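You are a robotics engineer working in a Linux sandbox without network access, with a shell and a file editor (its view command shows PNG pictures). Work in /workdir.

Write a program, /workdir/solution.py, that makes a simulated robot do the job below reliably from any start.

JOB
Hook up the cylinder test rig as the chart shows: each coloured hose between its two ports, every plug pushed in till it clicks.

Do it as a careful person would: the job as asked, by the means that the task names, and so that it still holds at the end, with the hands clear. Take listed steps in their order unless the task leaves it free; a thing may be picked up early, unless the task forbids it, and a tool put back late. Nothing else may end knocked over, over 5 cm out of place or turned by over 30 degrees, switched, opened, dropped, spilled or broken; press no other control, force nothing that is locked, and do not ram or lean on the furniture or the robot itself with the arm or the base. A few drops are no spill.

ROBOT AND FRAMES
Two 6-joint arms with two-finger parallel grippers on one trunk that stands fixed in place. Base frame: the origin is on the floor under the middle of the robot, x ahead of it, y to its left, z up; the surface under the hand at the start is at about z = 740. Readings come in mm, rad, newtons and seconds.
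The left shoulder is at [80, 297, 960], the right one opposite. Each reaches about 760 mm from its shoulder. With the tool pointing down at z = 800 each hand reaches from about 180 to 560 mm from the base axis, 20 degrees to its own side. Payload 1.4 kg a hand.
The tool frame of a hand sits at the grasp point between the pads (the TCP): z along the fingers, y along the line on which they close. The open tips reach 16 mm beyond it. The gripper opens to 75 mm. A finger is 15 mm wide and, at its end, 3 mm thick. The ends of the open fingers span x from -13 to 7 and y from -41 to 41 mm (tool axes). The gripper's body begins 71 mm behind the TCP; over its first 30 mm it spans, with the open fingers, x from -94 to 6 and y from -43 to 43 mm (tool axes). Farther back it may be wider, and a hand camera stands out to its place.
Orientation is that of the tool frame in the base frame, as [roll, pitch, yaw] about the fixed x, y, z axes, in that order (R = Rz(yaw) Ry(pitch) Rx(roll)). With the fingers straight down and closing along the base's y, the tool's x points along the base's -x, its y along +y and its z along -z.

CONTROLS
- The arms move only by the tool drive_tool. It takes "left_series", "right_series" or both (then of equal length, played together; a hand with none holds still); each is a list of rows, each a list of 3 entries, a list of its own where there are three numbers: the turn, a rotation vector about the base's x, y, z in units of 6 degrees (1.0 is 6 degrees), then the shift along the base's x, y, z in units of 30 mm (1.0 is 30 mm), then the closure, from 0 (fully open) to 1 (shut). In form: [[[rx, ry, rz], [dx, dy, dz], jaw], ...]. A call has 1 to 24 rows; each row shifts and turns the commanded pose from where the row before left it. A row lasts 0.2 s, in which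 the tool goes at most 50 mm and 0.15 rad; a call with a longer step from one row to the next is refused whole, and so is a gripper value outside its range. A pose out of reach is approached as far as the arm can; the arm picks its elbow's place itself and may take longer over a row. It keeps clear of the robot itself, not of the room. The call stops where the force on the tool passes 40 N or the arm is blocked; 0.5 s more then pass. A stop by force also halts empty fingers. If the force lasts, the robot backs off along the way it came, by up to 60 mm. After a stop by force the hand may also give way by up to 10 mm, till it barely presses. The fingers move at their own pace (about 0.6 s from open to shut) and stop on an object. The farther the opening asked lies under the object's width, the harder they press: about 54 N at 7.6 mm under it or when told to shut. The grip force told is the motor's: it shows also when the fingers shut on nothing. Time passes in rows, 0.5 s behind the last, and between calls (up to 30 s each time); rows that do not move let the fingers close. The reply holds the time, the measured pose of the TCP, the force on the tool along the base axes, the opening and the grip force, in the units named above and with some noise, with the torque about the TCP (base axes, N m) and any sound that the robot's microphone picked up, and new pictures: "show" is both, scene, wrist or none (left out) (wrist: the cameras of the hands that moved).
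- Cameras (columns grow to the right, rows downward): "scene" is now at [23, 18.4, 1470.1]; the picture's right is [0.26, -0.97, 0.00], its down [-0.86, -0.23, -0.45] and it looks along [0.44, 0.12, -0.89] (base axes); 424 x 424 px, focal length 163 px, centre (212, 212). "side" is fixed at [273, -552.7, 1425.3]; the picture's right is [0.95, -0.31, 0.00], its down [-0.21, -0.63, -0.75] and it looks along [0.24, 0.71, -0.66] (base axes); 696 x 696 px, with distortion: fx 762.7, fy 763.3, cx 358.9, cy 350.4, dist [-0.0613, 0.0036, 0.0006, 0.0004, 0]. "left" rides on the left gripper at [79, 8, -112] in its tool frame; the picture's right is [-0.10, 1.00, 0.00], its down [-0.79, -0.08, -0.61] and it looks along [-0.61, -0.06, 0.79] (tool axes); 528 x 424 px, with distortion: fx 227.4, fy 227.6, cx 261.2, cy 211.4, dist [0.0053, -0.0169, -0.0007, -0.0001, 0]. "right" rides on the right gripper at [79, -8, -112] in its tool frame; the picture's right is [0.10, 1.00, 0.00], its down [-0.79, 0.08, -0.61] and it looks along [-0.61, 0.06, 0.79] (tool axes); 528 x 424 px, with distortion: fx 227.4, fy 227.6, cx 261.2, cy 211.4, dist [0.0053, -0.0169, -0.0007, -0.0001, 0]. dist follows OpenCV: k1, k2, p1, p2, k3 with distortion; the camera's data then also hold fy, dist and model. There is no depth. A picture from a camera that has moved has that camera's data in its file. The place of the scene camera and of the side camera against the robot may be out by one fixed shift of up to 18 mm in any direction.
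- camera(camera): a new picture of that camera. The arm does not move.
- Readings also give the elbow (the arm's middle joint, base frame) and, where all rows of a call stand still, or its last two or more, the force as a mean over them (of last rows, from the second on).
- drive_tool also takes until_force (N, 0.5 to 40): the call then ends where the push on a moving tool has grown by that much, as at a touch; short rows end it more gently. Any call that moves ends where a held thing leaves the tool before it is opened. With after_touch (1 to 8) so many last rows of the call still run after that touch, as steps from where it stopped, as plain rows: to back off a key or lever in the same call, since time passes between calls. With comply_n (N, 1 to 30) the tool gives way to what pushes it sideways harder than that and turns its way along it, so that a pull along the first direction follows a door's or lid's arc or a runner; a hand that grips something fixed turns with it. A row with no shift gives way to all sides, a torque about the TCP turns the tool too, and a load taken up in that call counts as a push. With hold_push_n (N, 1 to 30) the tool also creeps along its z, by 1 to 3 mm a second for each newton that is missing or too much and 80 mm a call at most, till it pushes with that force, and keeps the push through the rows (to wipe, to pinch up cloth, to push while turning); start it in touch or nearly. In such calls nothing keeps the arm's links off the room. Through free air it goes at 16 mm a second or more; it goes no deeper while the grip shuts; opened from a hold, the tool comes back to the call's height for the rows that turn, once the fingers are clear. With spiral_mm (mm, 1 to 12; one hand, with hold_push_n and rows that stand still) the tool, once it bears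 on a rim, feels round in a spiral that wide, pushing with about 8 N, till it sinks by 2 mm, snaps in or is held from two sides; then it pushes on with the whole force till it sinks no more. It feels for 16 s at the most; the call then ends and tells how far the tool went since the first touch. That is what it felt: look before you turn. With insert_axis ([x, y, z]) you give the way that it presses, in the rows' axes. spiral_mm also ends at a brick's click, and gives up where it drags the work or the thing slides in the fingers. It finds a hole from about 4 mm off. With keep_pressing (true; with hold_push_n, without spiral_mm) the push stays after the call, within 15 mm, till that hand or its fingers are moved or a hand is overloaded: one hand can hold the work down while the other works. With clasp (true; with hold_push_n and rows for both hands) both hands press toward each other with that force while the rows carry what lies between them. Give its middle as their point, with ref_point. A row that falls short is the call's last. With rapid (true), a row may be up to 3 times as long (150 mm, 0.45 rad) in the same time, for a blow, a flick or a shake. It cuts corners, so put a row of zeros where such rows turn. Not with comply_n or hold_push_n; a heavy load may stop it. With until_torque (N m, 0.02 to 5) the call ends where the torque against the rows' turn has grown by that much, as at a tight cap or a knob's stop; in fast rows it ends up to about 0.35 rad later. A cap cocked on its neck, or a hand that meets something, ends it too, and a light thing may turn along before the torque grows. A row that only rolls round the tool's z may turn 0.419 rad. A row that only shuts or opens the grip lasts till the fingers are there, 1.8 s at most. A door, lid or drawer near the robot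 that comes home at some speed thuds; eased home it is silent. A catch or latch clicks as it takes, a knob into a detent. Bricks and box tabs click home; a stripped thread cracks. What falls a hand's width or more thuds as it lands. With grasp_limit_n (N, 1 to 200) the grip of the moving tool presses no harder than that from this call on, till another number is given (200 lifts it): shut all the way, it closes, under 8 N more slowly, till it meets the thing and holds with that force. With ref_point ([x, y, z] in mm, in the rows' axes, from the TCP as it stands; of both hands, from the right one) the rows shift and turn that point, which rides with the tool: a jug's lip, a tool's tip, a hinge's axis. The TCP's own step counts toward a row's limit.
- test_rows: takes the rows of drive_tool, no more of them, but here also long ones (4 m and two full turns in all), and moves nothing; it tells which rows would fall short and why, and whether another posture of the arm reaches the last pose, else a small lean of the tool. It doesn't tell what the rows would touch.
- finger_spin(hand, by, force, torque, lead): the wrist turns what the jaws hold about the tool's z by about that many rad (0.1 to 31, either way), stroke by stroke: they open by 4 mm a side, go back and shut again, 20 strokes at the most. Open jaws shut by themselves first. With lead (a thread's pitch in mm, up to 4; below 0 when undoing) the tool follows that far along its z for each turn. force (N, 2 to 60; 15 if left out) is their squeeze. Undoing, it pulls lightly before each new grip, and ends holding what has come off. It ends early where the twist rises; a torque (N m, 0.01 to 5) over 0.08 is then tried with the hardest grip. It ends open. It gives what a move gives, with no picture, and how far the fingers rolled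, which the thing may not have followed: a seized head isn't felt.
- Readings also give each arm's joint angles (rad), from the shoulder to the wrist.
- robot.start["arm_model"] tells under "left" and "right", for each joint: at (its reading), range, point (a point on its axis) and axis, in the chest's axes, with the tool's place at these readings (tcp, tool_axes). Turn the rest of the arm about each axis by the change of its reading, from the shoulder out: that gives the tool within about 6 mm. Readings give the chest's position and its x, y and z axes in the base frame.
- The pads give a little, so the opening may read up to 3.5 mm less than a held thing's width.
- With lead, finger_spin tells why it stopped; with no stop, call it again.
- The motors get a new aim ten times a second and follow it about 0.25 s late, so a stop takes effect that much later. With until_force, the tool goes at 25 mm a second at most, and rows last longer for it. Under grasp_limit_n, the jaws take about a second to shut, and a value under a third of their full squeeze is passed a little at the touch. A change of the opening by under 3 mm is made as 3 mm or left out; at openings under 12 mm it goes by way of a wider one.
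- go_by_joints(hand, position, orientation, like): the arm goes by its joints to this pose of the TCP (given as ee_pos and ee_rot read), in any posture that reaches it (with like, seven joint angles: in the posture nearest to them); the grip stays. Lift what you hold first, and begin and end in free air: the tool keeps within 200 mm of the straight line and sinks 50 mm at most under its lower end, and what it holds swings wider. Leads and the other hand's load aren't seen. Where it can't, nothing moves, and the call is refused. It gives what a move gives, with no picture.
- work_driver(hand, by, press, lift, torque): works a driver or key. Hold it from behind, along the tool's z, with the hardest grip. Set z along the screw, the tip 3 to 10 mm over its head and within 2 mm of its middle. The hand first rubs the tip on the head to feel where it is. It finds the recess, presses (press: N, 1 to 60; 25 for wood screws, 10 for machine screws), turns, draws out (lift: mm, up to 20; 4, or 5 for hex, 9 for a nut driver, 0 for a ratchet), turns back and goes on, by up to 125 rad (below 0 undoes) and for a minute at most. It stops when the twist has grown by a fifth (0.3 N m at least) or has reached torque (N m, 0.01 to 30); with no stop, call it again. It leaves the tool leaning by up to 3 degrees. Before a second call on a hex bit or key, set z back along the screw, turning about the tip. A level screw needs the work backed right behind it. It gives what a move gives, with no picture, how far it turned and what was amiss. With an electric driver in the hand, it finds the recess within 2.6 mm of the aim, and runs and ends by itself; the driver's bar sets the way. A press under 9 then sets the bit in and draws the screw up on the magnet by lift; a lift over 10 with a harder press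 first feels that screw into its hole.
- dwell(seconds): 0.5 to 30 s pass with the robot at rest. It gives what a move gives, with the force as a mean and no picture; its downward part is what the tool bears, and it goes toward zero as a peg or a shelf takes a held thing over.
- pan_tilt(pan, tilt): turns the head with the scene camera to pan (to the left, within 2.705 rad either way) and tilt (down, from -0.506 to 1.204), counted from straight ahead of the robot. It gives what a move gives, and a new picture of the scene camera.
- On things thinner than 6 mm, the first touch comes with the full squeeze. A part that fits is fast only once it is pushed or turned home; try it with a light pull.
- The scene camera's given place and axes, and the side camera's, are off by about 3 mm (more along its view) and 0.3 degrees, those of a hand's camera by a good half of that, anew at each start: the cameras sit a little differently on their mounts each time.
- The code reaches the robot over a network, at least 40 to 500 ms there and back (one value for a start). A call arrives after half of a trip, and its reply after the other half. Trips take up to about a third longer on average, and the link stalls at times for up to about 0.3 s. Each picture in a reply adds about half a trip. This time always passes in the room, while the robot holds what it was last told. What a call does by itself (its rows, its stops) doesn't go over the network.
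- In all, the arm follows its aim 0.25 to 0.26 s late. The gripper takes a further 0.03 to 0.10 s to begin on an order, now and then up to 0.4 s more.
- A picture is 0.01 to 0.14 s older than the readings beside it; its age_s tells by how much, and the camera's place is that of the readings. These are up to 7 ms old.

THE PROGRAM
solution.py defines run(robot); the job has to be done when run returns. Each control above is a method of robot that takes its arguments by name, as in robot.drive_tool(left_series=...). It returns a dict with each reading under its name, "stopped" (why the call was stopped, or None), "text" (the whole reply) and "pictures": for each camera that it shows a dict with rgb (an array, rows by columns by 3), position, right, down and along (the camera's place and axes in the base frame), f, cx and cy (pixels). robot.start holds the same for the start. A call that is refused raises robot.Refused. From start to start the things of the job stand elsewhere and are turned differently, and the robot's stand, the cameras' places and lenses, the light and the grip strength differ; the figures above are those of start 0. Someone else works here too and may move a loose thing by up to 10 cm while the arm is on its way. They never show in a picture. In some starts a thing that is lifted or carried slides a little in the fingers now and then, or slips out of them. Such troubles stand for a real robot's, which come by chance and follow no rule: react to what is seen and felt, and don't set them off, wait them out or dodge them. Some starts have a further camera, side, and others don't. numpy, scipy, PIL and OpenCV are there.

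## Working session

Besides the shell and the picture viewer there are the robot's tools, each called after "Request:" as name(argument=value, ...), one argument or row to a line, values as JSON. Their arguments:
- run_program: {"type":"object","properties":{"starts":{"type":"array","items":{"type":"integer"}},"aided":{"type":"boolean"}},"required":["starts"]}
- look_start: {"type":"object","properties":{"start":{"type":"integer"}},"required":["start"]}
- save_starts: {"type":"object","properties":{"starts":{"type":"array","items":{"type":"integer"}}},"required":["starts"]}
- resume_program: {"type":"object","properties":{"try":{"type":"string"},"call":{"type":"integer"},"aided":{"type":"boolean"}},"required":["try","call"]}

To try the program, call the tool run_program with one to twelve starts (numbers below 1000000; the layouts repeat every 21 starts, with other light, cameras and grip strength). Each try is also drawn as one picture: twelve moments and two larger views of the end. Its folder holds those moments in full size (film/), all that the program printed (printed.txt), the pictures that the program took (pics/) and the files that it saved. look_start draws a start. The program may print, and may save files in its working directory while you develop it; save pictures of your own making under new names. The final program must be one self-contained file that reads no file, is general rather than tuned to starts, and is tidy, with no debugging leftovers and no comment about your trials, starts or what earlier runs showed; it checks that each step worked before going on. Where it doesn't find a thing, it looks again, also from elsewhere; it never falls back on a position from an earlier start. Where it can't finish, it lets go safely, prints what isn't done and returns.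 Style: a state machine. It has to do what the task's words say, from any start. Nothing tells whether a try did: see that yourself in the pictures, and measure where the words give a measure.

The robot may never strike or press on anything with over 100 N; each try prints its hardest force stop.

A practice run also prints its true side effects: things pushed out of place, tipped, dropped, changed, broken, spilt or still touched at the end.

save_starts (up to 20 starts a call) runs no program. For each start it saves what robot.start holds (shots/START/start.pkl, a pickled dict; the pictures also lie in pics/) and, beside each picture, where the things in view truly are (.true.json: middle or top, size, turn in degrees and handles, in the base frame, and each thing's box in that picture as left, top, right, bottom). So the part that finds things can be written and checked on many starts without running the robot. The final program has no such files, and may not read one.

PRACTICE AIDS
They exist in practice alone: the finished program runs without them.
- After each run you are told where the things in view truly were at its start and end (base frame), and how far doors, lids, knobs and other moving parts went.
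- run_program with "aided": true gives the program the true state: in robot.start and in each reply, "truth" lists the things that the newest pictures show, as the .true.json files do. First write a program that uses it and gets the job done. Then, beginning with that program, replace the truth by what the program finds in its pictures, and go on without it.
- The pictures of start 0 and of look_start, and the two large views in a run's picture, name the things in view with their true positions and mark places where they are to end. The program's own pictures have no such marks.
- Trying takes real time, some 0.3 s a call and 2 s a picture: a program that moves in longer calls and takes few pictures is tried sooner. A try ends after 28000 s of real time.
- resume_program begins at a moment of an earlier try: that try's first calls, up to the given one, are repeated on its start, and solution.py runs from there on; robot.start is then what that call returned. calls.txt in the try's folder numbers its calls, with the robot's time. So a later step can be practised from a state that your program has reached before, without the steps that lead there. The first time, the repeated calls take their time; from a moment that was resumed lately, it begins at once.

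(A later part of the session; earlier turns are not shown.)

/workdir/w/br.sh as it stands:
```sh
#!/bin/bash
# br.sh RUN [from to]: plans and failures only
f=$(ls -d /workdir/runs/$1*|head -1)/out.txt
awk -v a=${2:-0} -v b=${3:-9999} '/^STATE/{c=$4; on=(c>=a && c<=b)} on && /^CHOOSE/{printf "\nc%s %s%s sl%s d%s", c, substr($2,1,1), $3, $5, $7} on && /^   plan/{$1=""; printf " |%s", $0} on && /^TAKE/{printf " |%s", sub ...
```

Request:
run_program(
  starts=[42004,42008,42020,84004,84008,84020,126004,126008,126020,42007,42013,42019],
)

```text
start 42004: the program ran to its end; ended at 954 s after 503 calls; force stops 0; side effects: none; picture: runs/044_start42004/film.png
truly, at the start (base frame, mm): red air hose middle [234.0, 77.0, 744.0]; red hose plug middle [270.0, 229.0, 747.0], turned -13.0 degrees; red hose plug middle [199.0, -75.0, 747.0], turned -12.0 degrees; yellow air hose middle [415.0, 100.0, 744.0]; yellow hose plug middle [417.0, 256.0, 747.0], turned -1.0 degrees; yellow hose plug middle [413.0, -56.0, 747.0], turned 178.0 degrees; green air hose middle [266.0, -59.0, 744.0]; green hose plug middle [256.0, 97.0, 747.0], turned -179.0 degrees; green hose plug middle [275.0, -214.0, 747.0], turned 4.0 degrees; blue air hose middle [347.0, 65.0, 744.0]; blue hose plug middle [377.0, 284.0, 747.0], turned -8.0 degrees; blue hose plug middle [317.0, -154.0, 747.0], turned -8.0 degrees; teal mailer right inner wall middle [283.0, 456.0, 741.0], turned to 0.0 degrees (shut 90.0, open 0.0); steel tyre middle [353.0, -320.0, 752.0], turned -90.0 degrees; teal mailer right wall top middle [283.0, 485.0, 741.0], turned to 0.0 degrees (shut 90.0, open 0.0); teal mailer right outer wall middle [283.0, 515.0, 741.0], turned to -0.0 degrees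 (shut 90.0, open 0.0)
truly, at the end (base frame, mm): red air hose middle [336.0, 266.0, 778.0]; red hose plug middle [419.0, 310.0, 782.0], turned 88.0 degrees; red hose plug middle [419.0, 230.0, 782.0], turned 93.0 degrees; yellow air hose middle [335.0, 139.0, 775.0]; yellow hose plug middle [419.0, 175.0, 782.0], turned 92.0 degrees; yellow hose plug middle [419.0, 95.0, 782.0], turned 89.0 degrees; green air hose middle [334.0, -37.0, 774.0]; green hose plug middle [419.0, -1.0, 782.0], turned 90.0 degrees; green hose plug middle [419.0, -81.0, 782.0], turned -85.0 degrees; blue air hose middle [316.0, -62.0, 762.0]; blue hose plug middle [419.0, 47.0, 782.0], turned 96.0 degrees; blue hose plug middle [419.0, -181.0, 782.0], turned -70.0 degrees; teal mailer right outer wall middle [283.0, 515.0, 741.0], turned to -0.0 degrees (shut 90.0, open 0.0); teal mailer right wall top middle [283.0, 485.0, 741.0], turned to 0.0 degrees (shut 90.0, open 0.0); teal mailer right inner wall middle [283.0, 456.0, 741.0], turned to 0.0 degrees (shut 90.0, open 0.0); teal mailer right back ear middle [365.0, 520.0, 741.0], turned to 0.0 degrees (shut 90.0, open 0.0)
truly, parts that move: teal mailer right inner wall turns from 90 (shut) to 0 (open) degrees: 0 at the start, 0 to 0 on the way, 0 at the end; teal mailer right wall top turns from 90 (shut) to 0 (open) degrees: 0 at the start, 0 to 0 on the way, 0 at the end; teal mailer right outer wall turns from 90 (shut) to 0 (open) degrees: -0 at the start, -0 to -0 on the way, -0 at the end; teal mailer right back ear turns from 90 (shut) to 0 (open) degrees: 0 at the start, 0 to 0 on the way, 0 at the end; teal mailer right front ear turns from 90 (shut) to 0 (open) degrees: -0 at the start, -0 to -0 on the way, -0 at the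 end

start 42008: the program ran to its end; ended at 1051 s after 605 calls; force stops 0; side effects: none; picture: runs/044_start42008/film.png
truly, at the start (base frame, mm): red air hose middle [232.0, 107.0, 744.0]; red hose plug middle [271.0, 259.0, 747.0], turned -15.0 degrees; red hose plug middle [194.0, -44.0, 747.0], turned -19.0 degrees; yellow air hose middle [389.0, 159.0, 746.0]; yellow hose plug middle [411.0, 314.0, 747.0], turned 172.0 degrees; yellow hose plug middle [358.0, 7.0, 748.0], turned 3.0 degrees; green air hose middle [188.0, 33.0, 744.0]; green hose plug middle [207.0, 187.0, 747.0], turned -8.0 degrees; green hose plug middle [168.0, -122.0, 747.0], turned -9.0 degrees; blue air hose middle [358.0, 118.0, 744.0]; blue hose plug middle [305.0, 332.0, 747.0], turned 13.0 degrees; blue hose plug middle [412.0, -97.0, 747.0], turned -163.0 degrees; teal mailer right inner wall middle [283.0, 456.0, 741.0], turned to 0.0 degrees (shut 90.0, open 0.0); teal mailer right wall top middle [283.0, 485.0, 741.0], turned to 0.0 degrees (shut 90.0, open 0.0); teal mailer right outer wall middle [283.0, 515.0, 741.0], turned to -0.0 degrees (shut 90.0, open 0.0); teal mailer right back ear middle [365.0, 521.0, 741.0], turned to 0.0 degrees (shut 90.0, open 0.0)
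truly, at the end (base frame, mm): red air hose middle [336.0, 275.0, 772.0]; red hose plug middle [418.0, 311.0, 782.0], turned -80.0 degrees; red hose plug middle [419.0, 230.0, 782.0], turned 86.0 degrees; yellow air hose middle [335.0, 140.0, 774.0]; yellow hose plug middle [419.0, 175.0, 782.0], turned -95.0 degrees; yellow hose plug middle [419.0, 95.0, 782.0], turned 84.0 degrees; green air hose middle [335.0, -46.0, 783.0]; green hose plug middle [419.0, -1.0, 782.0], turned -93.0 degrees; green hose plug middle [419.0, -81.0, 782.0], turned -91.0 degrees; blue air hose middle [315.0, -72.0, 773.0]; blue hose plug middle [419.0, 47.0, 782.0], turned -91.0 degrees; blue hose plug middle [419.0, -181.0, 782.0], turned 94.0 degrees; teal mailer right outer wall middle [283.0, 515.0, 741.0], turned to -0.0 degrees (shut 90.0, open 0.0); teal mailer right wall top middle [283.0, 485.0, 741.0], turned to 0.0 degrees (shut 90.0, open 0.0); teal mailer right back ear middle [365.0, 521.0, 741.0], turned to 0.0 degrees (shut 90.0, open 0.0); teal mailer right inner wall middle [283.0, 456.0, 741.0], turned to 0.0 degrees (shut 90.0, open 0.0)
truly, parts that move: teal mailer right inner wall turns from 90 (shut) to 0 (open) degrees: 0 at the start, 0 to 0 on the way, 0 at the end; teal mailer right wall top turns from 90 (shut) to 0 (open) degrees: 0 at the start, 0 to 0 on the way, 0 at the end; teal mailer right outer wall turns from 90 (shut) to 0 (open) degrees: -0 at the start, -0 to -0 on the way, -0 at the end; teal mailer right back ear turns from 90 (shut) to 0 (open) degrees: 0 at the start, 0 to 0 on the way, 0 at the end

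start 42020: the program ran to its end; ended at 897 s after 496 calls; force stops 0; side effects: none; picture: runs/044_start42020/film.png
truly, at the start (base frame, mm): red air hose middle [239.0, 44.0, 744.0]; red hose plug middle [203.0, 196.0, 747.0], turned 15.0 degrees; red hose plug middle [265.0, -109.0, 747.0], turned -171.0 degrees; yellow air hose middle [391.0, -49.0, 744.0]; yellow hose plug middle [383.0, 106.0, 747.0], turned 3.0 degrees; yellow hose plug middle [399.0, -205.0, 747.0], turned -178.0 degrees; green air hose middle [237.0, -28.0, 746.0]; green hose plug middle [230.0, 128.0, 748.0], turned 21.0 degrees; green hose plug middle [251.0, -183.0, 748.0], turned -173.0 degrees; blue air hose middle [296.0, -59.0, 744.0]; blue hose plug middle [344.0, 157.0, 747.0], turned -15.0 degrees; blue hose plug middle [248.0, -275.0, 747.0], turned -14.0 degrees; steel tyre middle [353.0, -420.0, 752.0], turned -90.0 degrees; teal mailer right inner wall middle [283.0, 356.0, 741.0], turned to 0.0 degrees (shut 90.0, open 0.0); teal mailer right wall top middle [283.0, 385.0, 741.0], turned to 0.0 degrees (shut 90.0, open 0.0); hose chart middle [683.0, -159.0, 873.0], turned -100.0 degrees
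truly, at the end (base frame, mm): red air hose middle [335.0, 175.0, 774.0]; red hose plug middle [419.0, 210.0, 782.0], turned -94.0 degrees; red hose plug middle [419.0, 130.0, 782.0], turned 86.0 degrees; yellow air hose middle [336.0, 34.0, 778.0]; yellow hose plug middle [419.0, 75.0, 782.0], turned -90.0 degrees; yellow hose plug middle [419.0, -5.0, 782.0], turned -90.0 degrees; green air hose middle [336.0, -136.0, 770.0]; green hose plug middle [419.0, -101.0, 782.0], turned 90.0 degrees; green hose plug middle [418.0, -181.0, 782.0], turned 88.0 degrees; blue air hose middle [316.0, -162.0, 762.0]; blue hose plug middle [419.0, -53.0, 782.0], turned 97.0 degrees; blue hose plug middle [419.0, -281.0, 782.0], turned 63.0 degrees; flanged inner race middle [298.0, -500.0, 758.0], turned -90.0 degrees; teal mailer middle [283.0, 535.0, 741.0], turned -90.0 degrees; teal mailer back wall middle [366.0, 535.0, 741.0], turned to -0.0 degrees (shut 90.0, open 0.0); brass cage middle [398.0, -505.0, 749.0], turned -80.0 degrees
truly, parts that move: teal mailer right inner wall turns from 90 (shut) to 0 (open) degrees: 0 at the start, 0 to 0 on the way, 0 at the end; teal mailer right wall top turns from 90 (shut) to 0 (open) degrees: 0 at the start, 0 to 0 on the way, 0 at the end; teal mailer back wall turns from 90 (shut) to 0 (open) degrees: -0 at the start, -0 to -0 on the way, -0 at the end; teal mailer front wall turns from 90 (shut) to 0 (open) degrees: 0 at the start, 0 to 0 on the way, 0 at the end; teal mailer right outer wall turns from 90 (shut) to 0 (open) degrees: -0 at the start, -0 to -0 on the way, -0 at the end; teal mailer right back ear turns from 90 (shut) to 0 (open) degrees: 0 at the start, 0 to 0 on the way, 0 at the end

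start 84004: the program ran to its end; ended at 2247 s after 1108 calls; force stops 0; side effects: none; picture: runs/044_start84004/film.png
truly, at the start (base frame, mm): red air hose middle [234.0, 77.0, 744.0]; red hose plug middle [270.0, 229.0, 747.0], turned -13.0 degrees; red hose plug middle [199.0, -75.0, 747.0], turned -12.0 degrees; yellow air hose middle [415.0, 100.0, 744.0]; yellow hose plug middle [417.0, 256.0, 747.0], turned -1.0 degrees; yellow hose plug middle [413.0, -56.0, 747.0], turned 178.0 degrees; green air hose middle [266.0, -59.0, 744.0]; green hose plug middle [256.0, 97.0, 747.0], turned -179.0 degrees; green hose plug middle [275.0, -214.0, 747.0], turned 4.0 degrees; blue air hose middle [347.0, 65.0, 744.0]; blue hose plug middle [377.0, 284.0, 747.0], turned -8.0 degrees; blue hose plug middle [317.0, -154.0, 747.0], turned -8.0 degrees; teal mailer right inner wall middle [283.0, 456.0, 741.0], turned to 0.0 degrees (shut 90.0, open 0.0); steel tyre middle [353.0, -320.0, 752.0], turned -90.0 degrees; teal mailer right wall top middle [283.0, 485.0, 741.0], turned to 0.0 degrees (shut 90.0, open 0.0); teal mailer right outer wall middle [283.0, 515.0, 741.0], turned to -0.0 degrees (shut 90.0, open 0.0)
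truly, at the end (base frame, mm): red air hose middle [294.0, 251.0, 760.0]; red hose plug middle [197.0, 134.0, 748.0], turned -34.0 degrees; yellow air hose middle [335.0, 135.0, 774.0]; yellow hose plug middle [419.0, 175.0, 782.0], turned 107.0 degrees; yellow hose plug middle [419.0, 94.0, 782.0], turned 91.0 degrees; green air hose middle [334.0, -36.0, 775.0]; green hose plug middle [419.0, -1.0, 782.0], turned 91.0 degrees; green hose plug middle [419.0, -81.0, 782.0], turned -86.0 degrees; blue air hose middle [316.0, -69.0, 769.0]; blue hose plug middle [419.0, 47.0, 782.0], turned -89.0 degrees; blue hose plug middle [419.0, -181.0, 782.0], turned -92.0 degrees; flanged inner race middle [298.0, -400.0, 758.0], turned -90.0 degrees; roller block middle [323.0, -650.0, 746.0], turned -90.0 degrees; teal mailer right inner wall middle [283.0, 456.0, 741.0], turned to 0.0 degrees (shut 90.0, open 0.0); brass cage middle [398.0, -405.0, 749.0], turned -80.0 degrees; teal mailer right wall top middle [283.0, 485.0, 741.0], turned to 0.0 degrees (shut 90.0, open 0.0)
truly, parts that move: teal mailer right inner wall turns from 90 (shut) to 0 (open) degrees: 0 at the start, 0 to 0 on the way, 0 at the end; teal mailer right wall top turns from 90 (shut) to 0 (open) degrees: 0 at the start, 0 to 0 on the way, 0 at the end; teal mailer right outer wall turns from 90 (shut) to 0 (open) degrees: -0 at the start, -0 to -0 on the way, -0 at the end; teal mailer right back ear turns from 90 (shut) to 0 (open) degrees: 0 at the start, 0 to 0 on the way, 0 at the end; teal mailer right front ear turns from 90 (shut) to 0 (open) degrees: -0 at the start, -0 to -0 on the way, -0 at the end

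start 84008: the program ran to its end; ended at 1331 s after 679 calls; force stops 0; side effects: none; picture: runs/044_start84008/film.png
truly, at the start (base frame, mm): red air hose middle [232.0, 107.0, 744.0]; red hose plug middle [271.0, 259.0, 747.0], turned -15.0 degrees; red hose plug middle [194.0, -44.0, 747.0], turned -19.0 degrees; yellow air hose middle [389.0, 159.0, 746.0]; yellow hose plug middle [411.0, 314.0, 747.0], turned 172.0 degrees; yellow hose plug middle [358.0, 7.0, 748.0], turned 3.0 degrees; green air hose middle [188.0, 33.0, 744.0]; green hose plug middle [207.0, 187.0, 747.0], turned -8.0 degrees; green hose plug middle [168.0, -122.0, 747.0], turned -9.0 degrees; blue air hose middle [358.0, 118.0, 744.0]; blue hose plug middle [305.0, 332.0, 747.0], turned 13.0 degrees; blue hose plug middle [412.0, -97.0, 747.0], turned -163.0 degrees; teal mailer right inner wall middle [283.0, 456.0, 741.0], turned to 0.0 degrees (shut 90.0, open 0.0); steel tyre middle [353.0, -320.0, 752.0], turned -90.0 degrees; teal mailer right wall top middle [283.0, 485.0, 741.0], turned to 0.0 degrees (shut 90.0, open 0.0); teal mailer right outer wall middle [283.0, 515.0, 741.0], turned to -0.0 degrees (shut 90.0, open 0.0)
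truly, at the end (base frame, mm): red air hose middle [336.0, 265.0, 776.0]; red hose plug middle [418.0, 311.0, 782.0], turned 83.0 degrees; red hose plug middle [419.0, 230.0, 781.0], turned -103.0 degrees; yellow air hose middle [334.0, 129.0, 779.0]; yellow hose plug middle [419.0, 175.0, 782.0], turned 89.0 degrees; yellow hose plug middle [419.0, 95.0, 781.0], turned -101.0 degrees; green air hose middle [335.0, -44.0, 780.0]; green hose plug middle [419.0, -1.0, 782.0], turned -90.0 degrees; green hose plug middle [419.0, -81.0, 782.0], turned -91.0 degrees; blue air hose middle [315.0, -72.0, 771.0]; blue hose plug middle [419.0, 47.0, 782.0], turned -80.0 degrees; blue hose plug middle [419.0, -181.0, 782.0], turned 162.0 degrees; teal mailer right outer wall middle [283.0, 515.0, 741.0], turned to -0.0 degrees (shut 90.0, open 0.0); teal mailer right wall top middle [283.0, 485.0, 741.0], turned to 0.0 degrees (shut 90.0, open 0.0); teal mailer right back ear middle [365.0, 521.0, 741.0], turned to 0.0 degrees (shut 90.0, open 0.0); teal mailer right inner wall middle [283.0, 456.0, 741.0], turned to 0.0 degrees (shut 90.0, open 0.0)
truly, parts that move: teal mailer right inner wall turns from 90 (shut) to 0 (open) degrees: 0 at the start, 0 to 0 on the way, 0 at the end; teal mailer right wall top turns from 90 (shut) to 0 (open) degrees: 0 at the start, 0 to 0 on the way, 0 at the end; teal mailer right outer wall turns from 90 (shut) to 0 (open) degrees: -0 at the start, -0 to -0 on the way, -0 at the end; teal mailer right back ear turns from 90 (shut) to 0 (open) degrees: 0 at the start, 0 to 0 on the way, 0 at the end; teal mailer right front ear turns from 90 (shut) to 0 (open) degrees: -0 at the start, -0 to -0 on the way, -0 at the end; teal mailer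 right lid wing turns from 90 (shut) to 0 (open) degrees: 0 at the start, 0 to 0 on the way, 0 at the end

start 84020: the program ran to its end; ended at 1491 s after 663 calls; force stops 0; side effects: none; picture: runs/044_start84020/film.png
truly, at the start (base frame, mm): red air hose middle [239.0, 44.0, 744.0]; red hose plug middle [203.0, 196.0, 747.0], turned 14.0 degrees; red hose plug middle [265.0, -109.0, 747.0], turned -171.0 degrees; yellow air hose middle [391.0, -49.0, 744.0]; yellow hose plug middle [383.0, 106.0, 747.0], turned 3.0 degrees; yellow hose plug middle [399.0, -205.0, 747.0], turned -178.0 degrees; green air hose middle [237.0, -28.0, 746.0]; green hose plug middle [230.0, 128.0, 748.0], turned 21.0 degrees; green hose plug middle [251.0, -183.0, 748.0], turned -173.0 degrees; blue air hose middle [296.0, -59.0, 744.0]; blue hose plug middle [344.0, 157.0, 747.0], turned -15.0 degrees; blue hose plug middle [248.0, -275.0, 747.0], turned -14.0 degrees; teal mailer right inner wall middle [283.0, 356.0, 741.0], turned to 0.0 degrees (shut 90.0, open 0.0); steel tyre middle [353.0, -420.0, 752.0], turned -90.0 degrees; teal mailer right wall top middle [283.0, 385.0, 741.0], turned to 0.0 degrees (shut 90.0, open 0.0); teal mailer right outer wall middle [283.0, 415.0, 741.0], turned to -0.0 degrees (shut 90.0, open 0.0)
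truly, at the end (base frame, mm): red air hose middle [334.0, 165.0, 780.0]; red hose plug middle [419.0, 210.0, 782.0], turned 89.0 degrees; red hose plug middle [419.0, 130.0, 782.0], turned 91.0 degrees; yellow air hose middle [334.0, 30.0, 779.0]; yellow hose plug middle [419.0, 75.0, 782.0], turned 78.0 degrees; yellow hose plug middle [419.0, -5.0, 782.0], turned -94.0 degrees; green air hose middle [335.0, -143.0, 778.0]; green hose plug middle [419.0, -101.0, 781.0], turned -90.0 degrees; green hose plug middle [419.0, -181.0, 782.0], turned -90.0 degrees; blue air hose middle [316.0, -162.0, 763.0]; blue hose plug middle [419.0, -53.0, 782.0], turned -96.0 degrees; blue hose plug middle [419.0, -281.0, 782.0], turned -88.0 degrees; flanged inner race middle [298.0, -500.0, 758.0], turned -90.0 degrees; teal mailer middle [283.0, 535.0, 741.0], turned -90.0 degrees; teal mailer back wall middle [366.0, 535.0, 741.0], turned to -0.0 degrees (shut 90.0, open 0.0); brass cage middle [398.0, -505.0, 749.0], turned -80.0 degrees
truly, parts that move: teal mailer right inner wall turns from 90 (shut) to 0 (open) degrees: 0 at the start, 0 to 0 on the way, 0 at the end; teal mailer right wall top turns from 90 (shut) to 0 (open) degrees: 0 at the start, 0 to 0 on the way, 0 at the end; teal mailer right outer wall turns from 90 (shut) to 0 (open) degrees: -0 at the start, -0 to -0 on the way, -0 at the end; teal mailer back wall turns from 90 (shut) to 0 (open) degrees: -0 at the start, -0 to -0 on the way, -0 at the end; teal mailer front wall turns from 90 (shut) to 0 (open) degrees: 0 at the start, 0 to 0 on the way, 0 at the end; teal mailer right front ear turns from 90 (shut) to 0 (open) degrees: -0 at the start, -0 to -0 on the way, -0 at the end; teal mailer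 right back ear turns from 90 (shut) to 0 (open) degrees: 0 at the start, 0 to 0 on the way, 0 at the end

start 126004: the program ran to its end; ended at 1205 s after 631 calls; force stops 0; side effects: none; picture: runs/044_start126004/film.png
truly, at the start (base frame, mm): red air hose middle [234.0, 77.0, 744.0]; red hose plug middle [270.0, 229.0, 747.0], turned -13.0 degrees; red hose plug middle [199.0, -75.0, 747.0], turned -12.0 degrees; yellow air hose middle [415.0, 101.0, 744.0]; yellow hose plug middle [417.0, 256.0, 747.0], turned -1.0 degrees; yellow hose plug middle [413.0, -56.0, 747.0], turned 179.0 degrees; green air hose middle [266.0, -59.0, 744.0]; green hose plug middle [256.0, 97.0, 747.0], turned -179.0 degrees; green hose plug middle [276.0, -214.0, 747.0], turned 4.0 degrees; blue air hose middle [347.0, 66.0, 744.0]; blue hose plug middle [377.0, 285.0, 747.0], turned -8.0 degrees; blue hose plug middle [318.0, -153.0, 747.0], turned -8.0 degrees; teal mailer right inner wall middle [283.0, 456.0, 741.0], turned to 0.0 degrees (shut 90.0, open 0.0); teal mailer right wall top middle [283.0, 485.0, 741.0], turned to 0.0 degrees (shut 90.0, open 0.0); teal mailer right outer wall middle [283.0, 515.0, 741.0], turned to -0.0 degrees (shut 90.0, open 0.0); steel tyre middle [353.0, -320.0, 752.0], turned -90.0 degrees
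truly, at the end (base frame, mm): red air hose middle [335.0, 277.0, 775.0]; red hose plug middle [419.0, 310.0, 782.0], turned -94.0 degrees; red hose plug middle [419.0, 230.0, 782.0], turned 88.0 degrees; yellow air hose middle [335.0, 139.0, 775.0]; yellow hose plug middle [419.0, 175.0, 782.0], turned 91.0 degrees; yellow hose plug middle [419.0, 95.0, 782.0], turned 90.0 degrees; green air hose middle [335.0, -36.0, 773.0]; green hose plug middle [419.0, -1.0, 782.0], turned 93.0 degrees; green hose plug middle [419.0, -81.0, 782.0], turned -86.0 degrees; blue air hose middle [316.0, -62.0, 762.0]; blue hose plug middle [419.0, 47.0, 782.0], turned 96.0 degrees; blue hose plug middle [419.0, -181.0, 782.0], turned -63.0 degrees; teal mailer right outer wall middle [283.0, 515.0, 741.0], turned to -0.0 degrees (shut 90.0, open 0.0); teal mailer right wall top middle [283.0, 485.0, 741.0], turned to 0.0 degrees (shut 90.0, open 0.0); teal mailer right inner wall middle [283.0, 456.0, 741.0], turned to 0.0 degrees (shut 90.0, open 0.0); teal mailer right back ear middle [365.0, 521.0, 741.0], turned to 0.0 degrees (shut 90.0, open 0.0)
truly, parts that move: teal mailer right inner wall turns from 90 (shut) to 0 (open) degrees: 0 at the start, 0 to 0 on the way, 0 at the end; teal mailer right wall top turns from 90 (shut) to 0 (open) degrees: 0 at the start, 0 to 0 on the way, 0 at the end; teal mailer right outer wall turns from 90 (shut) to 0 (open) degrees: -0 at the start, -0 to -0 on the way, -0 at the end; teal mailer right back ear turns from 90 (shut) to 0 (open) degrees: 0 at the start, 0 to 0 on the way, 0 at the end; teal mailer right front ear turns from 90 (shut) to 0 (open) degrees: -0 at the start, -0 to -0 on the way, -0 at the end

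start 126008: the program ran to its end; ended at 1107 s after 624 calls; force stops 0; side effects: none; picture: runs/044_start126008/film.png
truly, at the start (base frame, mm): red air hose middle [232.0, 107.0, 744.0]; red hose plug middle [271.0, 258.0, 747.0], turned -15.0 degrees; red hose plug middle [194.0, -44.0, 747.0], turned -19.0 degrees; yellow air hose middle [389.0, 159.0, 746.0]; yellow hose plug middle [411.0, 314.0, 747.0], turned 172.0 degrees; yellow hose plug middle [358.0, 7.0, 748.0], turned 3.0 degrees; green air hose middle [188.0, 32.0, 744.0]; green hose plug middle [208.0, 187.0, 747.0], turned -8.0 degrees; green hose plug middle [168.0, -122.0, 747.0], turned -9.0 degrees; blue air hose middle [358.0, 117.0, 744.0]; blue hose plug middle [305.0, 332.0, 747.0], turned 13.0 degrees; blue hose plug middle [412.0, -97.0, 747.0], turned -163.0 degrees; steel tyre middle [353.0, -320.0, 752.0], turned -90.0 degrees; teal mailer right inner wall middle [283.0, 456.0, 741.0], turned to 0.0 degrees (shut 90.0, open 0.0); teal mailer right wall top middle [283.0, 485.0, 741.0], turned to 0.0 degrees (shut 90.0, open 0.0); flanged inner race middle [298.0, -400.0, 758.0], turned -90.0 degrees
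truly, at the end (base frame, mm): red air hose middle [337.0, 274.0, 772.0]; red hose plug middle [419.0, 311.0, 782.0], turned 90.0 degrees; red hose plug middle [419.0, 230.0, 782.0], turned 90.0 degrees; yellow air hose middle [335.0, 140.0, 775.0]; yellow hose plug middle [419.0, 175.0, 782.0], turned -92.0 degrees; yellow hose plug middle [419.0, 95.0, 782.0], turned 88.0 degrees; green air hose middle [335.0, -43.0, 780.0]; green hose plug middle [419.0, -1.0, 782.0], turned -89.0 degrees; green hose plug middle [419.0, -81.0, 782.0], turned -90.0 degrees; blue air hose middle [316.0, -62.0, 764.0]; blue hose plug middle [419.0, 47.0, 782.0], turned 92.0 degrees; blue hose plug middle [419.0, -181.0, 782.0], turned 89.0 degrees; teal mailer right outer wall middle [283.0, 515.0, 741.0], turned to -0.0 degrees (shut 90.0, open 0.0); teal mailer right wall top middle [283.0, 485.0, 741.0], turned to 0.0 degrees (shut 90.0, open 0.0); teal mailer right back ear middle [365.0, 520.0, 741.0], turned to 0.0 degrees (shut 90.0, open 0.0); teal mailer right inner wall middle [283.0, 456.0, 741.0], turned to 0.0 degrees (shut 90.0, open 0.0)
truly, parts that move: teal mailer right inner wall turns from 90 (shut) to 0 (open) degrees: 0 at the start, 0 to 0 on the way, 0 at the end; teal mailer right wall top turns from 90 (shut) to 0 (open) degrees: 0 at the start, 0 to 0 on the way, 0 at the end; teal mailer right outer wall turns from 90 (shut) to 0 (open) degrees: -0 at the start, -0 to -0 on the way, -0 at the end; teal mailer right back ear turns from 90 (shut) to 0 (open) degrees: 0 at the start, 0 to 0 on the way, 0 at the end

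start 126020: the program ran to its end; ended at 888 s after 519 calls; force stops 0; side effects: none; picture: runs/044_start126020/film.png
truly, at the start (base frame, mm): red air hose middle [239.0, 44.0, 744.0]; red hose plug middle [203.0, 196.0, 747.0], turned 14.0 degrees; red hose plug middle [265.0, -109.0, 747.0], turned -171.0 degrees; yellow air hose middle [391.0, -49.0, 744.0]; yellow hose plug middle [383.0, 106.0, 747.0], turned 3.0 degrees; yellow hose plug middle [399.0, -205.0, 747.0], turned -178.0 degrees; green air hose middle [237.0, -28.0, 746.0]; green hose plug middle [230.0, 128.0, 748.0], turned 21.0 degrees; green hose plug middle [251.0, -183.0, 748.0], turned -173.0 degrees; blue air hose middle [296.0, -59.0, 744.0]; blue hose plug middle [344.0, 157.0, 747.0], turned -15.0 degrees; blue hose plug middle [248.0, -275.0, 747.0], turned -14.0 degrees; teal mailer right inner wall middle [283.0, 356.0, 741.0], turned to 0.0 degrees (shut 90.0, open 0.0); teal mailer right wall top middle [283.0, 385.0, 741.0], turned to 0.0 degrees (shut 90.0, open 0.0); teal mailer right outer wall middle [283.0, 415.0, 741.0], turned to -0.0 degrees (shut 90.0, open 0.0); steel tyre middle [353.0, -420.0, 752.0], turned -90.0 degrees
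truly, at the end (base frame, mm): red air hose middle [335.0, 176.0, 775.0]; red hose plug middle [419.0, 210.0, 782.0], turned -96.0 degrees; red hose plug middle [419.0, 130.0, 782.0], turned 88.0 degrees; yellow air hose middle [336.0, 32.0, 777.0]; yellow hose plug middle [419.0, 75.0, 782.0], turned -90.0 degrees; green air hose middle [335.0, -136.0, 774.0]; green hose plug middle [419.0, -101.0, 782.0], turned 89.0 degrees; green hose plug middle [419.0, -181.0, 782.0], turned -86.0 degrees; blue air hose middle [316.0, -162.0, 763.0]; blue hose plug middle [419.0, -53.0, 782.0], turned -137.0 degrees; blue hose plug middle [419.0, -281.0, 782.0], turned -85.0 degrees; flanged inner race middle [298.0, -500.0, 758.0], turned -90.0 degrees; teal mailer middle [283.0, 535.0, 741.0], turned -90.0 degrees; teal mailer back wall middle [366.0, 535.0, 741.0], turned to -0.0 degrees (shut 90.0, open 0.0); steel tyre middle [353.0, -420.0, 752.0], turned -90.0 degrees; brass cage middle [398.0, -505.0, 749.0], turned -80.0 degrees
truly, parts that move: teal mailer right inner wall turns from 90 (shut) to 0 (open) degrees: 0 at the start, 0 to 0 on the way, 0 at the end; teal mailer right wall top turns from 90 (shut) to 0 (open) degrees: 0 at the start, 0 to 0 on the way, 0 at the end; teal mailer right outer wall turns from 90 (shut) to 0 (open) degrees: -0 at the start, -0 to -0 on the way, -0 at the end; teal mailer back wall turns from 90 (shut) to 0 (open) degrees: -0 at the start, -0 to -0 on the way, -0 at the end; teal mailer front wall turns from 90 (shut) to 0 (open) degrees: 0 at the start, 0 to 0 on the way, 0 at the end; teal mailer right back ear turns from 90 (shut) to 0 (open) degrees: 0 at the start, 0 to 0 on the way, 0 at the end

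start 42007: the program ran to its end; ended at 1011 s after 468 calls; force stops 0; side effects: none; picture: runs/044_start42007/film.png
truly, at the start (base frame, mm): red air hose middle [472.0, 47.0, 744.0]; red hose plug middle [473.0, 203.0, 747.0], turned 0.0 degrees; red hose plug middle [472.0, -109.0, 747.0], turned 2.0 degrees; yellow air hose middle [383.0, -64.0, 744.0]; yellow hose plug middle [427.0, 86.0, 747.0], turned -17.0 degrees; yellow hose plug middle [339.0, -214.0, 747.0], turned 163.0 degrees; green air hose middle [257.0, 12.0, 744.0]; green hose plug middle [283.0, 166.0, 747.0], turned 168.0 degrees; green hose plug middle [231.0, -142.0, 747.0], turned -9.0 degrees; blue air hose middle [338.0, -61.0, 744.0]; blue hose plug middle [375.0, 157.0, 747.0], turned -10.0 degrees; blue hose plug middle [300.0, -279.0, 747.0], turned -10.0 degrees; steel tyre middle [403.0, -370.0, 752.0], turned -90.0 degrees; teal mailer right inner wall middle [333.0, 406.0, 741.0], turned to 0.0 degrees (shut 90.0, open 0.0); teal mailer right wall top middle [333.0, 435.0, 741.0], turned to 0.0 degrees (shut 90.0, open 0.0); flanged inner race middle [348.0, -450.0, 758.0], turned -90.0 degrees
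truly, at the end (base frame, mm): red air hose middle [385.0, 225.0, 773.0]; red hose plug middle [469.0, 260.0, 782.0], turned 101.0 degrees; red hose plug middle [469.0, 180.0, 781.0], turned 81.0 degrees; yellow air hose middle [385.0, 89.0, 774.0]; yellow hose plug middle [469.0, 125.0, 782.0], turned 96.0 degrees; green air hose middle [385.0, -85.0, 773.0]; green hose plug middle [469.0, -51.0, 782.0], turned 92.0 degrees; green hose plug middle [469.0, -131.0, 782.0], turned 88.0 degrees; blue air hose middle [366.0, -112.0, 762.0]; blue hose plug middle [469.0, -3.0, 782.0], turned 98.0 degrees; blue hose plug middle [469.0, -231.0, 782.0], turned 47.0 degrees; teal mailer right front ear middle [251.0, 470.0, 741.0], turned to -0.0 degrees (shut 90.0, open 0.0); teal mailer right outer wall middle [333.0, 465.0, 741.0], turned to -0.0 degrees (shut 90.0, open 0.0); flanged inner race middle [348.0, -450.0, 758.0], turned -90.0 degrees; teal mailer middle [333.0, 585.0, 741.0], turned -90.0 degrees; teal mailer front wall middle [250.0, 585.0, 741.0], turned to 0.0 degrees (shut 90.0, open 0.0)
truly, parts that move: teal mailer right inner wall turns from 90 (shut) to 0 (open) degrees: 0 at the start, 0 to 0 on the way, 0 at the end; teal mailer right wall top turns from 90 (shut) to 0 (open) degrees: 0 at the start, 0 to 0 on the way, 0 at the end; teal mailer right outer wall turns from 90 (shut) to 0 (open) degrees: -0 at the start, -0 to -0 on the way, -0 at the end; teal mailer right front ear turns from 90 (shut) to 0 (open) degrees: -0 at the start, -0 to -0 on the way, -0 at the end; teal mailer front wall turns from 90 (shut) to 0 (open) degrees: 0 at the start, 0 to 0 on the way, 0 at the end; teal mailer right back ear turns from 90 (shut) to 0 (open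) degrees: 0 at the start, 0 to 0 on the way, 0 at the end; teal mailer right lid wing turns from 90 (shut) to 0 (open) degrees: 0 at the start, 0 to 0 on the way, 0 at the end

start 42013: the program ran to its end; ended at 838 s after 455 calls; force stops 0; side effects: none; picture: runs/044_start42013/film.png
truly, at the start (base frame, mm): red air hose middle [314.0, 106.0, 744.0]; red hose plug middle [279.0, 258.0, 747.0], turned 13.0 degrees; red hose plug middle [349.0, -46.0, 747.0], turned 15.0 degrees; yellow air hose middle [454.0, 21.0, 744.0]; yellow hose plug middle [471.0, 176.0, 747.0], turned -6.0 degrees; yellow hose plug middle [438.0, -134.0, 747.0], turned 173.0 degrees; green air hose middle [242.0, 98.0, 744.0]; green hose plug middle [234.0, 254.0, 747.0], turned -179.0 degrees; green hose plug middle [250.0, -58.0, 747.0], turned 3.0 degrees; blue air hose middle [349.0, 81.0, 744.0]; blue hose plug middle [324.0, 301.0, 747.0], turned 6.0 degrees; blue hose plug middle [373.0, -138.0, 747.0], turned 6.0 degrees; steel tyre middle [403.0, -320.0, 752.0], turned -90.0 degrees; teal mailer right inner wall middle [333.0, 456.0, 741.0], turned to 0.0 degrees (shut 90.0, open 0.0); teal mailer right wall top middle [333.0, 485.0, 741.0], turned to 0.0 degrees (shut 90.0, open 0.0); flanged inner race middle [348.0, -400.0, 758.0], turned -90.0 degrees
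truly, at the end (base frame, mm): red air hose middle [385.0, 275.0, 775.0]; red hose plug middle [469.0, 310.0, 782.0], turned 91.0 degrees; red hose plug middle [469.0, 230.0, 782.0], turned 89.0 degrees; yellow air hose middle [385.0, 139.0, 775.0]; yellow hose plug middle [469.0, 175.0, 782.0], turned 89.0 degrees; yellow hose plug middle [469.0, 95.0, 782.0], turned 89.0 degrees; green air hose middle [385.0, -35.0, 773.0]; green hose plug middle [469.0, -1.0, 782.0], turned 97.0 degrees; green hose plug middle [469.0, -81.0, 782.0], turned -70.0 degrees; blue air hose middle [366.0, -61.0, 763.0]; blue hose plug middle [469.0, 47.0, 782.0], turned -95.0 degrees; blue hose plug middle [469.0, -181.0, 782.0], turned -75.0 degrees; teal mailer right outer wall middle [333.0, 515.0, 741.0], turned to -0.0 degrees (shut 90.0, open 0.0); teal mailer right wall top middle [333.0, 485.0, 741.0], turned to 0.0 degrees (shut 90.0, open 0.0); teal mailer right front ear middle [251.0, 520.0, 741.0], turned to -0.0 degrees (shut 90.0, open 0.0); teal mailer right inner wall middle [333.0, 456.0, 741.0], turned to 0.0 degrees (shut 90.0, open 0.0)
truly, parts that move: teal mailer right inner wall turns from 90 (shut) to 0 (open) degrees: 0 at the start, 0 to 0 on the way, 0 at the end; teal mailer right wall top turns from 90 (shut) to 0 (open) degrees: 0 at the start, 0 to 0 on the way, 0 at the end; teal mailer right outer wall turns from 90 (shut) to 0 (open) degrees: -0 at the start, -0 to -0 on the way, -0 at the end; teal mailer right front ear turns from 90 (shut) to 0 (open) degrees: -0 at the start, -0 to -0 on the way, -0 at the end; teal mailer right back ear turns from 90 (shut) to 0 (open) degrees: 0 at the start, 0 to 0 on the way, 0 at the end

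start 42019: the program ran to its end; ended at 1546 s after 717 calls; force stops 0; side effects: none; picture: runs/044_start42019/film.png
truly, at the start (base frame, mm): red air hose middle [339.0, -59.0, 744.0]; red hose plug middle [329.0, 97.0, 747.0], turned 4.0 degrees; red hose plug middle [351.0, -215.0, 747.0], turned 6.0 degrees; yellow air hose middle [453.0, -74.0, 747.0]; yellow hose plug middle [453.0, 82.0, 748.0], turned 4.0 degrees; yellow hose plug middle [455.0, -230.0, 748.0], turned 177.0 degrees; green air hose middle [308.0, -181.0, 744.0]; green hose plug middle [274.0, -28.0, 747.0], turned -170.0 degrees; green hose plug middle [341.0, -333.0, 747.0], turned 12.0 degrees; blue air hose middle [446.0, -15.0, 744.0]; blue hose plug middle [420.0, 204.0, 747.0], turned -7.0 degrees; blue hose plug middle [475.0, -233.0, 747.0], turned -4.0 degrees; steel tyre middle [403.0, -420.0, 752.0], turned -90.0 degrees; teal mailer right inner wall middle [333.0, 356.0, 741.0], turned to 0.0 degrees (shut 90.0, open 0.0); teal mailer right wall top middle [333.0, 385.0, 741.0], turned to 0.0 degrees (shut 90.0, open 0.0); teal mailer right front ear middle [251.0, 420.0, 741.0], turned to -0.0 degrees (shut 90.0, open 0.0)
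truly, at the end (base frame, mm): red air hose middle [385.0, 175.0, 774.0]; red hose plug middle [469.0, 210.0, 782.0], turned -99.0 degrees; red hose plug middle [469.0, 130.0, 782.0], turned 82.0 degrees; yellow air hose middle [384.0, 29.0, 779.0]; yellow hose plug middle [469.0, 75.0, 782.0], turned 85.0 degrees; yellow hose plug middle [469.0, -5.0, 781.0], turned -102.0 degrees; green air hose middle [385.0, -135.0, 773.0]; green hose plug middle [469.0, -101.0, 782.0], turned 94.0 degrees; green hose plug middle [469.0, -181.0, 782.0], turned -67.0 degrees; blue air hose middle [366.0, -161.0, 763.0]; blue hose plug middle [469.0, -53.0, 781.0], turned -102.0 degrees; blue hose plug middle [469.0, -281.0, 782.0], turned -83.0 degrees; flanged inner race middle [348.0, -500.0, 758.0], turned -90.0 degrees; teal mailer front wall middle [250.0, 535.0, 741.0], turned to 0.0 degrees (shut 90.0, open 0.0); teal mailer middle [333.0, 535.0, 741.0], turned -90.0 degrees; teal mailer right front ear middle [251.0, 420.0, 741.0], turned to -0.0 degrees (shut 90.0, open 0.0)
truly, parts that move: teal mailer right inner wall turns from 90 (shut) to 0 (open) degrees: 0 at the start, 0 to 0 on the way, 0 at the end; teal mailer right wall top turns from 90 (shut) to 0 (open) degrees: 0 at the start, 0 to 0 on the way, 0 at the end; teal mailer right front ear turns from 90 (shut) to 0 (open) degrees: -0 at the start, -0 to -0 on the way, -0 at the end; teal mailer front wall turns from 90 (shut) to 0 (open) degrees: 0 at the start, 0 to 0 on the way, 0 at the end; teal mailer right outer wall turns from 90 (shut) to 0 (open) degrees: -0 at the start, -0 to -0 on the way, -0 at the end; teal mailer right back ear turns from 90 (shut) to 0 (open) degrees: 0 at the start, 0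 to 0 on the way, 0 at the end
```

```bash
cd /workdir/w; ./br.sh 044_start84004 | cut -c1-170; for d in ../runs/044*; do echo $(basename $d) snaps $(grep -c 'heard: snap' $d/out.txt) fails $(grep -c FAILED $d/out.txt) short $(grep -c SHORT $d/out.txt) $(grep -E "   gap" $d/out.txt | tail -8 | sed -E 's/\[[^]]*\]//g' | awk '{printf "%s %s(%s) ",$2,$3,$5}'); done
```

```text
c26 g0 sl47 d238 | move red [-211 -25 79] [[-145 95 96]] cost -46 |r yaw80 r0
c44 g0 sl47 d238 | move yellow [-26 -99 -89] [[-127 -105 -107]] cost -32 |l yaw-90 r14
c64 g0 sl47 d238 | plug green [-163 -258 -86] cost 15 |r yaw-71 r0
c97 g1 sl35 d287 | move green [-183 -68 131] [[-163 -47 120]] cost -15 |r yaw132 r0
c119 g1 sl36 d286 | move green [-183 -67 131] [[-163 -47 120]] cost -10 |r yaw132 r0
c141 g1 sl35 d286 | move yellow [-52 135 -116] [[-109 195 -101]] cost -11 |l yaw-117 r0
c162 g1 sl35 d286 | move blue [-121 -197 -96] [[-73 -285 -89]] cost -21 |r yaw84 r0
c182 g1 sl35 d286 | move green [-184 -68 128] [[-163 -47 120]] cost -5 |r yaw128 r0
c205 g1 sl35 d286 | move green [-183 -68 128] [[-163 -47 120]] cost 0 |r yaw128 r0
c227 g1 sl36 d286 | move blue [-71 150 90] [[-199 115 108]] cost 1 |r yaw91 r0
c250 g1 sl36 d286 | move green [-183 -68 128] [[-166 -51 123]] cost -3 |r yaw128 r0
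c271 g1 sl34 d287 | move yellow [-104 252 86] [[-73 175 78]] cost 2 |l yaw87 r0
c291 g1 sl34 d287 | move red [-182 301 99] [[-145 335 91]] cost 2 |l yaw99 r0
c310 g1 sl34 d287 !! no way to take the green hose
c314 g1 sl34 d287 | move green [-185 -69 131] [[-173 -60 131]] cost -4 |r yaw132 r0
c336 g1 sl33 d288 | move green [-181 -78 135] [[-170 -55 127]] cost -6 |r yaw136 r0
c360 g1 sl35 d286 | move green [-183 -69 131] [[-170 -55 127]] cost 3 |r yaw132 r0
c383 g1 sl35 d286 | move blue [-71 -254 100] [[-73 -225 101]] cost 8 |r yaw100 r0
c404 g1 sl35 d286 !! no way to take the green hose
c408 y0 sl61 d280 | move green [-180 -74 128] [[-166 -51 123]] cost -42 |r yaw129 r0
c428 y0 sl61 d280 | move green [-184 -64 124] [[-170 -55 127]] cost -21 |r yaw125 r0
c450 y0 sl61 d280 | move green [-185 -71 131] [[-166 -51 123]] cost -42 |r yaw132 r0
c473 y0 sl61 d280 | move green [-183 -69 128] [[-166 -51 123]] cost -53 |r yaw128 r0
c496 y0 sl61 d280 | move green [-183 -68 128] [[-166 -51 123]] cost -47 |r yaw128 r0
c519 y0 sl61 d279 | plug yellow [-70 174 76] cost 0 |l yaw77 r0
c555 g1 sl35 d286 | move green [-183 -69 131] [[-170 -55 127]] cost -26 |r yaw132 r0
c577 g1 sl35 d286 | move green [-185 -69 131] [[-166 -51 123]] cost -17 |r yaw132 r0
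c599 g1 sl35 d286 | move green [-183 -69 131] [[-170 -55 127]] cost -18 |r yaw132 r0
c621 g1 sl34 d287 | move green [-184 -71 135] [[-166 -51 123]] cost -8 |r yaw135 r0
c643 g1 sl34 d286 | move green [-184 -70 131] [[-170 -55 127]] cost -6 |r yaw132 r0
c665 g1 sl35 d286 | move green [-184 -69 128] [[-170 -55 127]] cost -2 |r yaw128 r0
c687 g1 sl33 d287 | move yellow [-120 83 -113] [[-114 99 -140]] cost -5 |l yaw67 r0
c709 g1 sl27 d290 | move blue [-211 146 100] [[-181 175 95]] cost 1 |l yaw-79 r0
c729 g1 sl28 d287 | move yellow [-181 -36 -107] [[-196 -23 -107]] cost -7 |l yaw-107 r0
c749 g1 sl21 d294 | move green [-191 -94 151] [[-176 -64 135]] cost -0 |r yaw151 r14
c773 g1 sl35 d291 !! no way to take the green hose
c777 g1 sl35 d290 | move green [-180 -59 128] [[-173 -60 131]] cost -9 |r yaw128 r0
c798 g1 sl36 d288 | move blue [-89 -227 -65] [[-55 -245 -61]] cost -4 |r yaw-65 r0
c818 g1 sl36 d287 | move green [-181 -62 126] [[-170 -55 127]] cost -10 |r yaw127 r0
c842 g1 sl38 d287 | plug green [-249 47 120] cost 18 |r yaw120 r21
c879 y1 sl45 d275 | plug yellow [-217 -65 -113] cost 4 |l yaw-113 r-7
c919 b0 sl67 d441 | plug blue [-46 -229 -75] cost 0 |r yaw-75 r0
c957 b1 sl70 d395 | move blue [-124 -6 102] [[-194 -59 96]] cost -38 |r yaw102 r7
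c980 b1 sl56 d384 | plug blue [-235 91 98] cost 7 |r yaw98 r14
c1038 r0 sl57 d285 | plug red [-167 333 90] cost 0 |l yaw91 r0 SHORT
c1090 r1 sl28 d289 | move red [-127 249 -153] [[-115 236 -143]] cost -13 |l yaw27 r0
044_start126004 snaps 8 fails 2 short 1 AIR -0.2(0.30) IN -0.5(0.66) OUT 0.5(0.66) P 0.4(0.63) A -0.1(0.52) B 0.1(0.61) 1 0.1(0.59) 2 -0.4(0.72)
044_start126008 snaps 8 fails 0 short 3 AIR -0.2(0.28) IN -0.3(0.57) OUT 0.2(0.63) P -0.1(0.46) A -0.1(0.64) B 0.4(0.63) 1 -0.2(0.59) 2 -0.4(0.72)
044_start126020 snaps 8 fails 1 short 0 AIR -0.4(0.31) IN -0.0(0.60) OUT 0.3(0.61) P 0.2(0.54) A 0.3(0.74) B 0.4(0.63) 1 0.8(0.59) 2 -0.2(0.71)
044_start42004 snaps 8 fails 1 short 0 AIR -0.6(0.33) IN -0.9(0.58) OUT 0.4(0.71) P 0.4(0.70) A -0.0(0.72) B 0.3(0.70) 1 0.6(0.61) 2 -0.5(0.70)
044_start42007 snaps 8 fails 1 short 1 AIR -0.8(0.28) IN -0.9(0.59) OUT 0.6(0.68) P 0.2(0.59) A 0.4(0.64) B 0.7(0.71) 1 -0.2(0.62) 2 -0.4(0.70)
044_start42008 snaps 8 fails 0 short 0 AIR 1.5(0.33) IN -0.7(0.54) OUT 0.2(0.62) P 0.3(0.51) A -0.3(0.64) B -0.2(0.66) 1 -0.5(0.61) 2 -0.4(0.70)
044_start42013 snaps 8 fails 0 short 0 AIR -0.3(0.32) IN -0.5(0.65) OUT -0.1(0.65) P 1.1(0.49) A -1.1(0.49) B 0.4(0.67) 1 0.5(0.55) 2 -0.5(0.70)
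044_start42019 snaps 8 fails 29 short 0 AIR 0.3(0.29) IN -0.4(0.59) OUT 0.4(0.64) P 0.0(0.50) A 0.0(0.69) B 0.6(0.72) 1 -0.5(0.59) 2 -0.2(0.72)
044_start42020 snaps 8 fails 2 short 0 AIR -0.4(0.34) IN -0.9(0.56) OUT -0.1(0.56) P 0.6(0.62) A 0.5(0.69) B 0.5(0.64) 1 1.4(0.62) 2 -0.1(0.72)
044_start84004 snaps 7 fails 3 short 1 OUT 0.1(0.69) OUT 0.2(0.66) 1 -0.7(0.58) 1 0.3(0.60) 1 -0.1(0.56) 2 -0.5(0.71) A 9.5(0.39) AIR 6.7(0.45)
044_start84008 snaps 8 fails 2 short 2 AIR 0.7(0.26) IN 0.8(0.56) OUT -0.2(0.50) P -0.2(0.45) A -0.1(0.64) B 1.0(0.68) 1 0.5(0.58) 2 -0.5(0.72)
044_start84020 snaps 8 fails 0 short 1 AIR -0.4(0.31) IN -0.5(0.54) OUT 0.6(0.68) P 0.8(0.45) A -0.1(0.47) B 0.8(0.55) 1 0.1(0.54) 2 -0.5(0.69)
```

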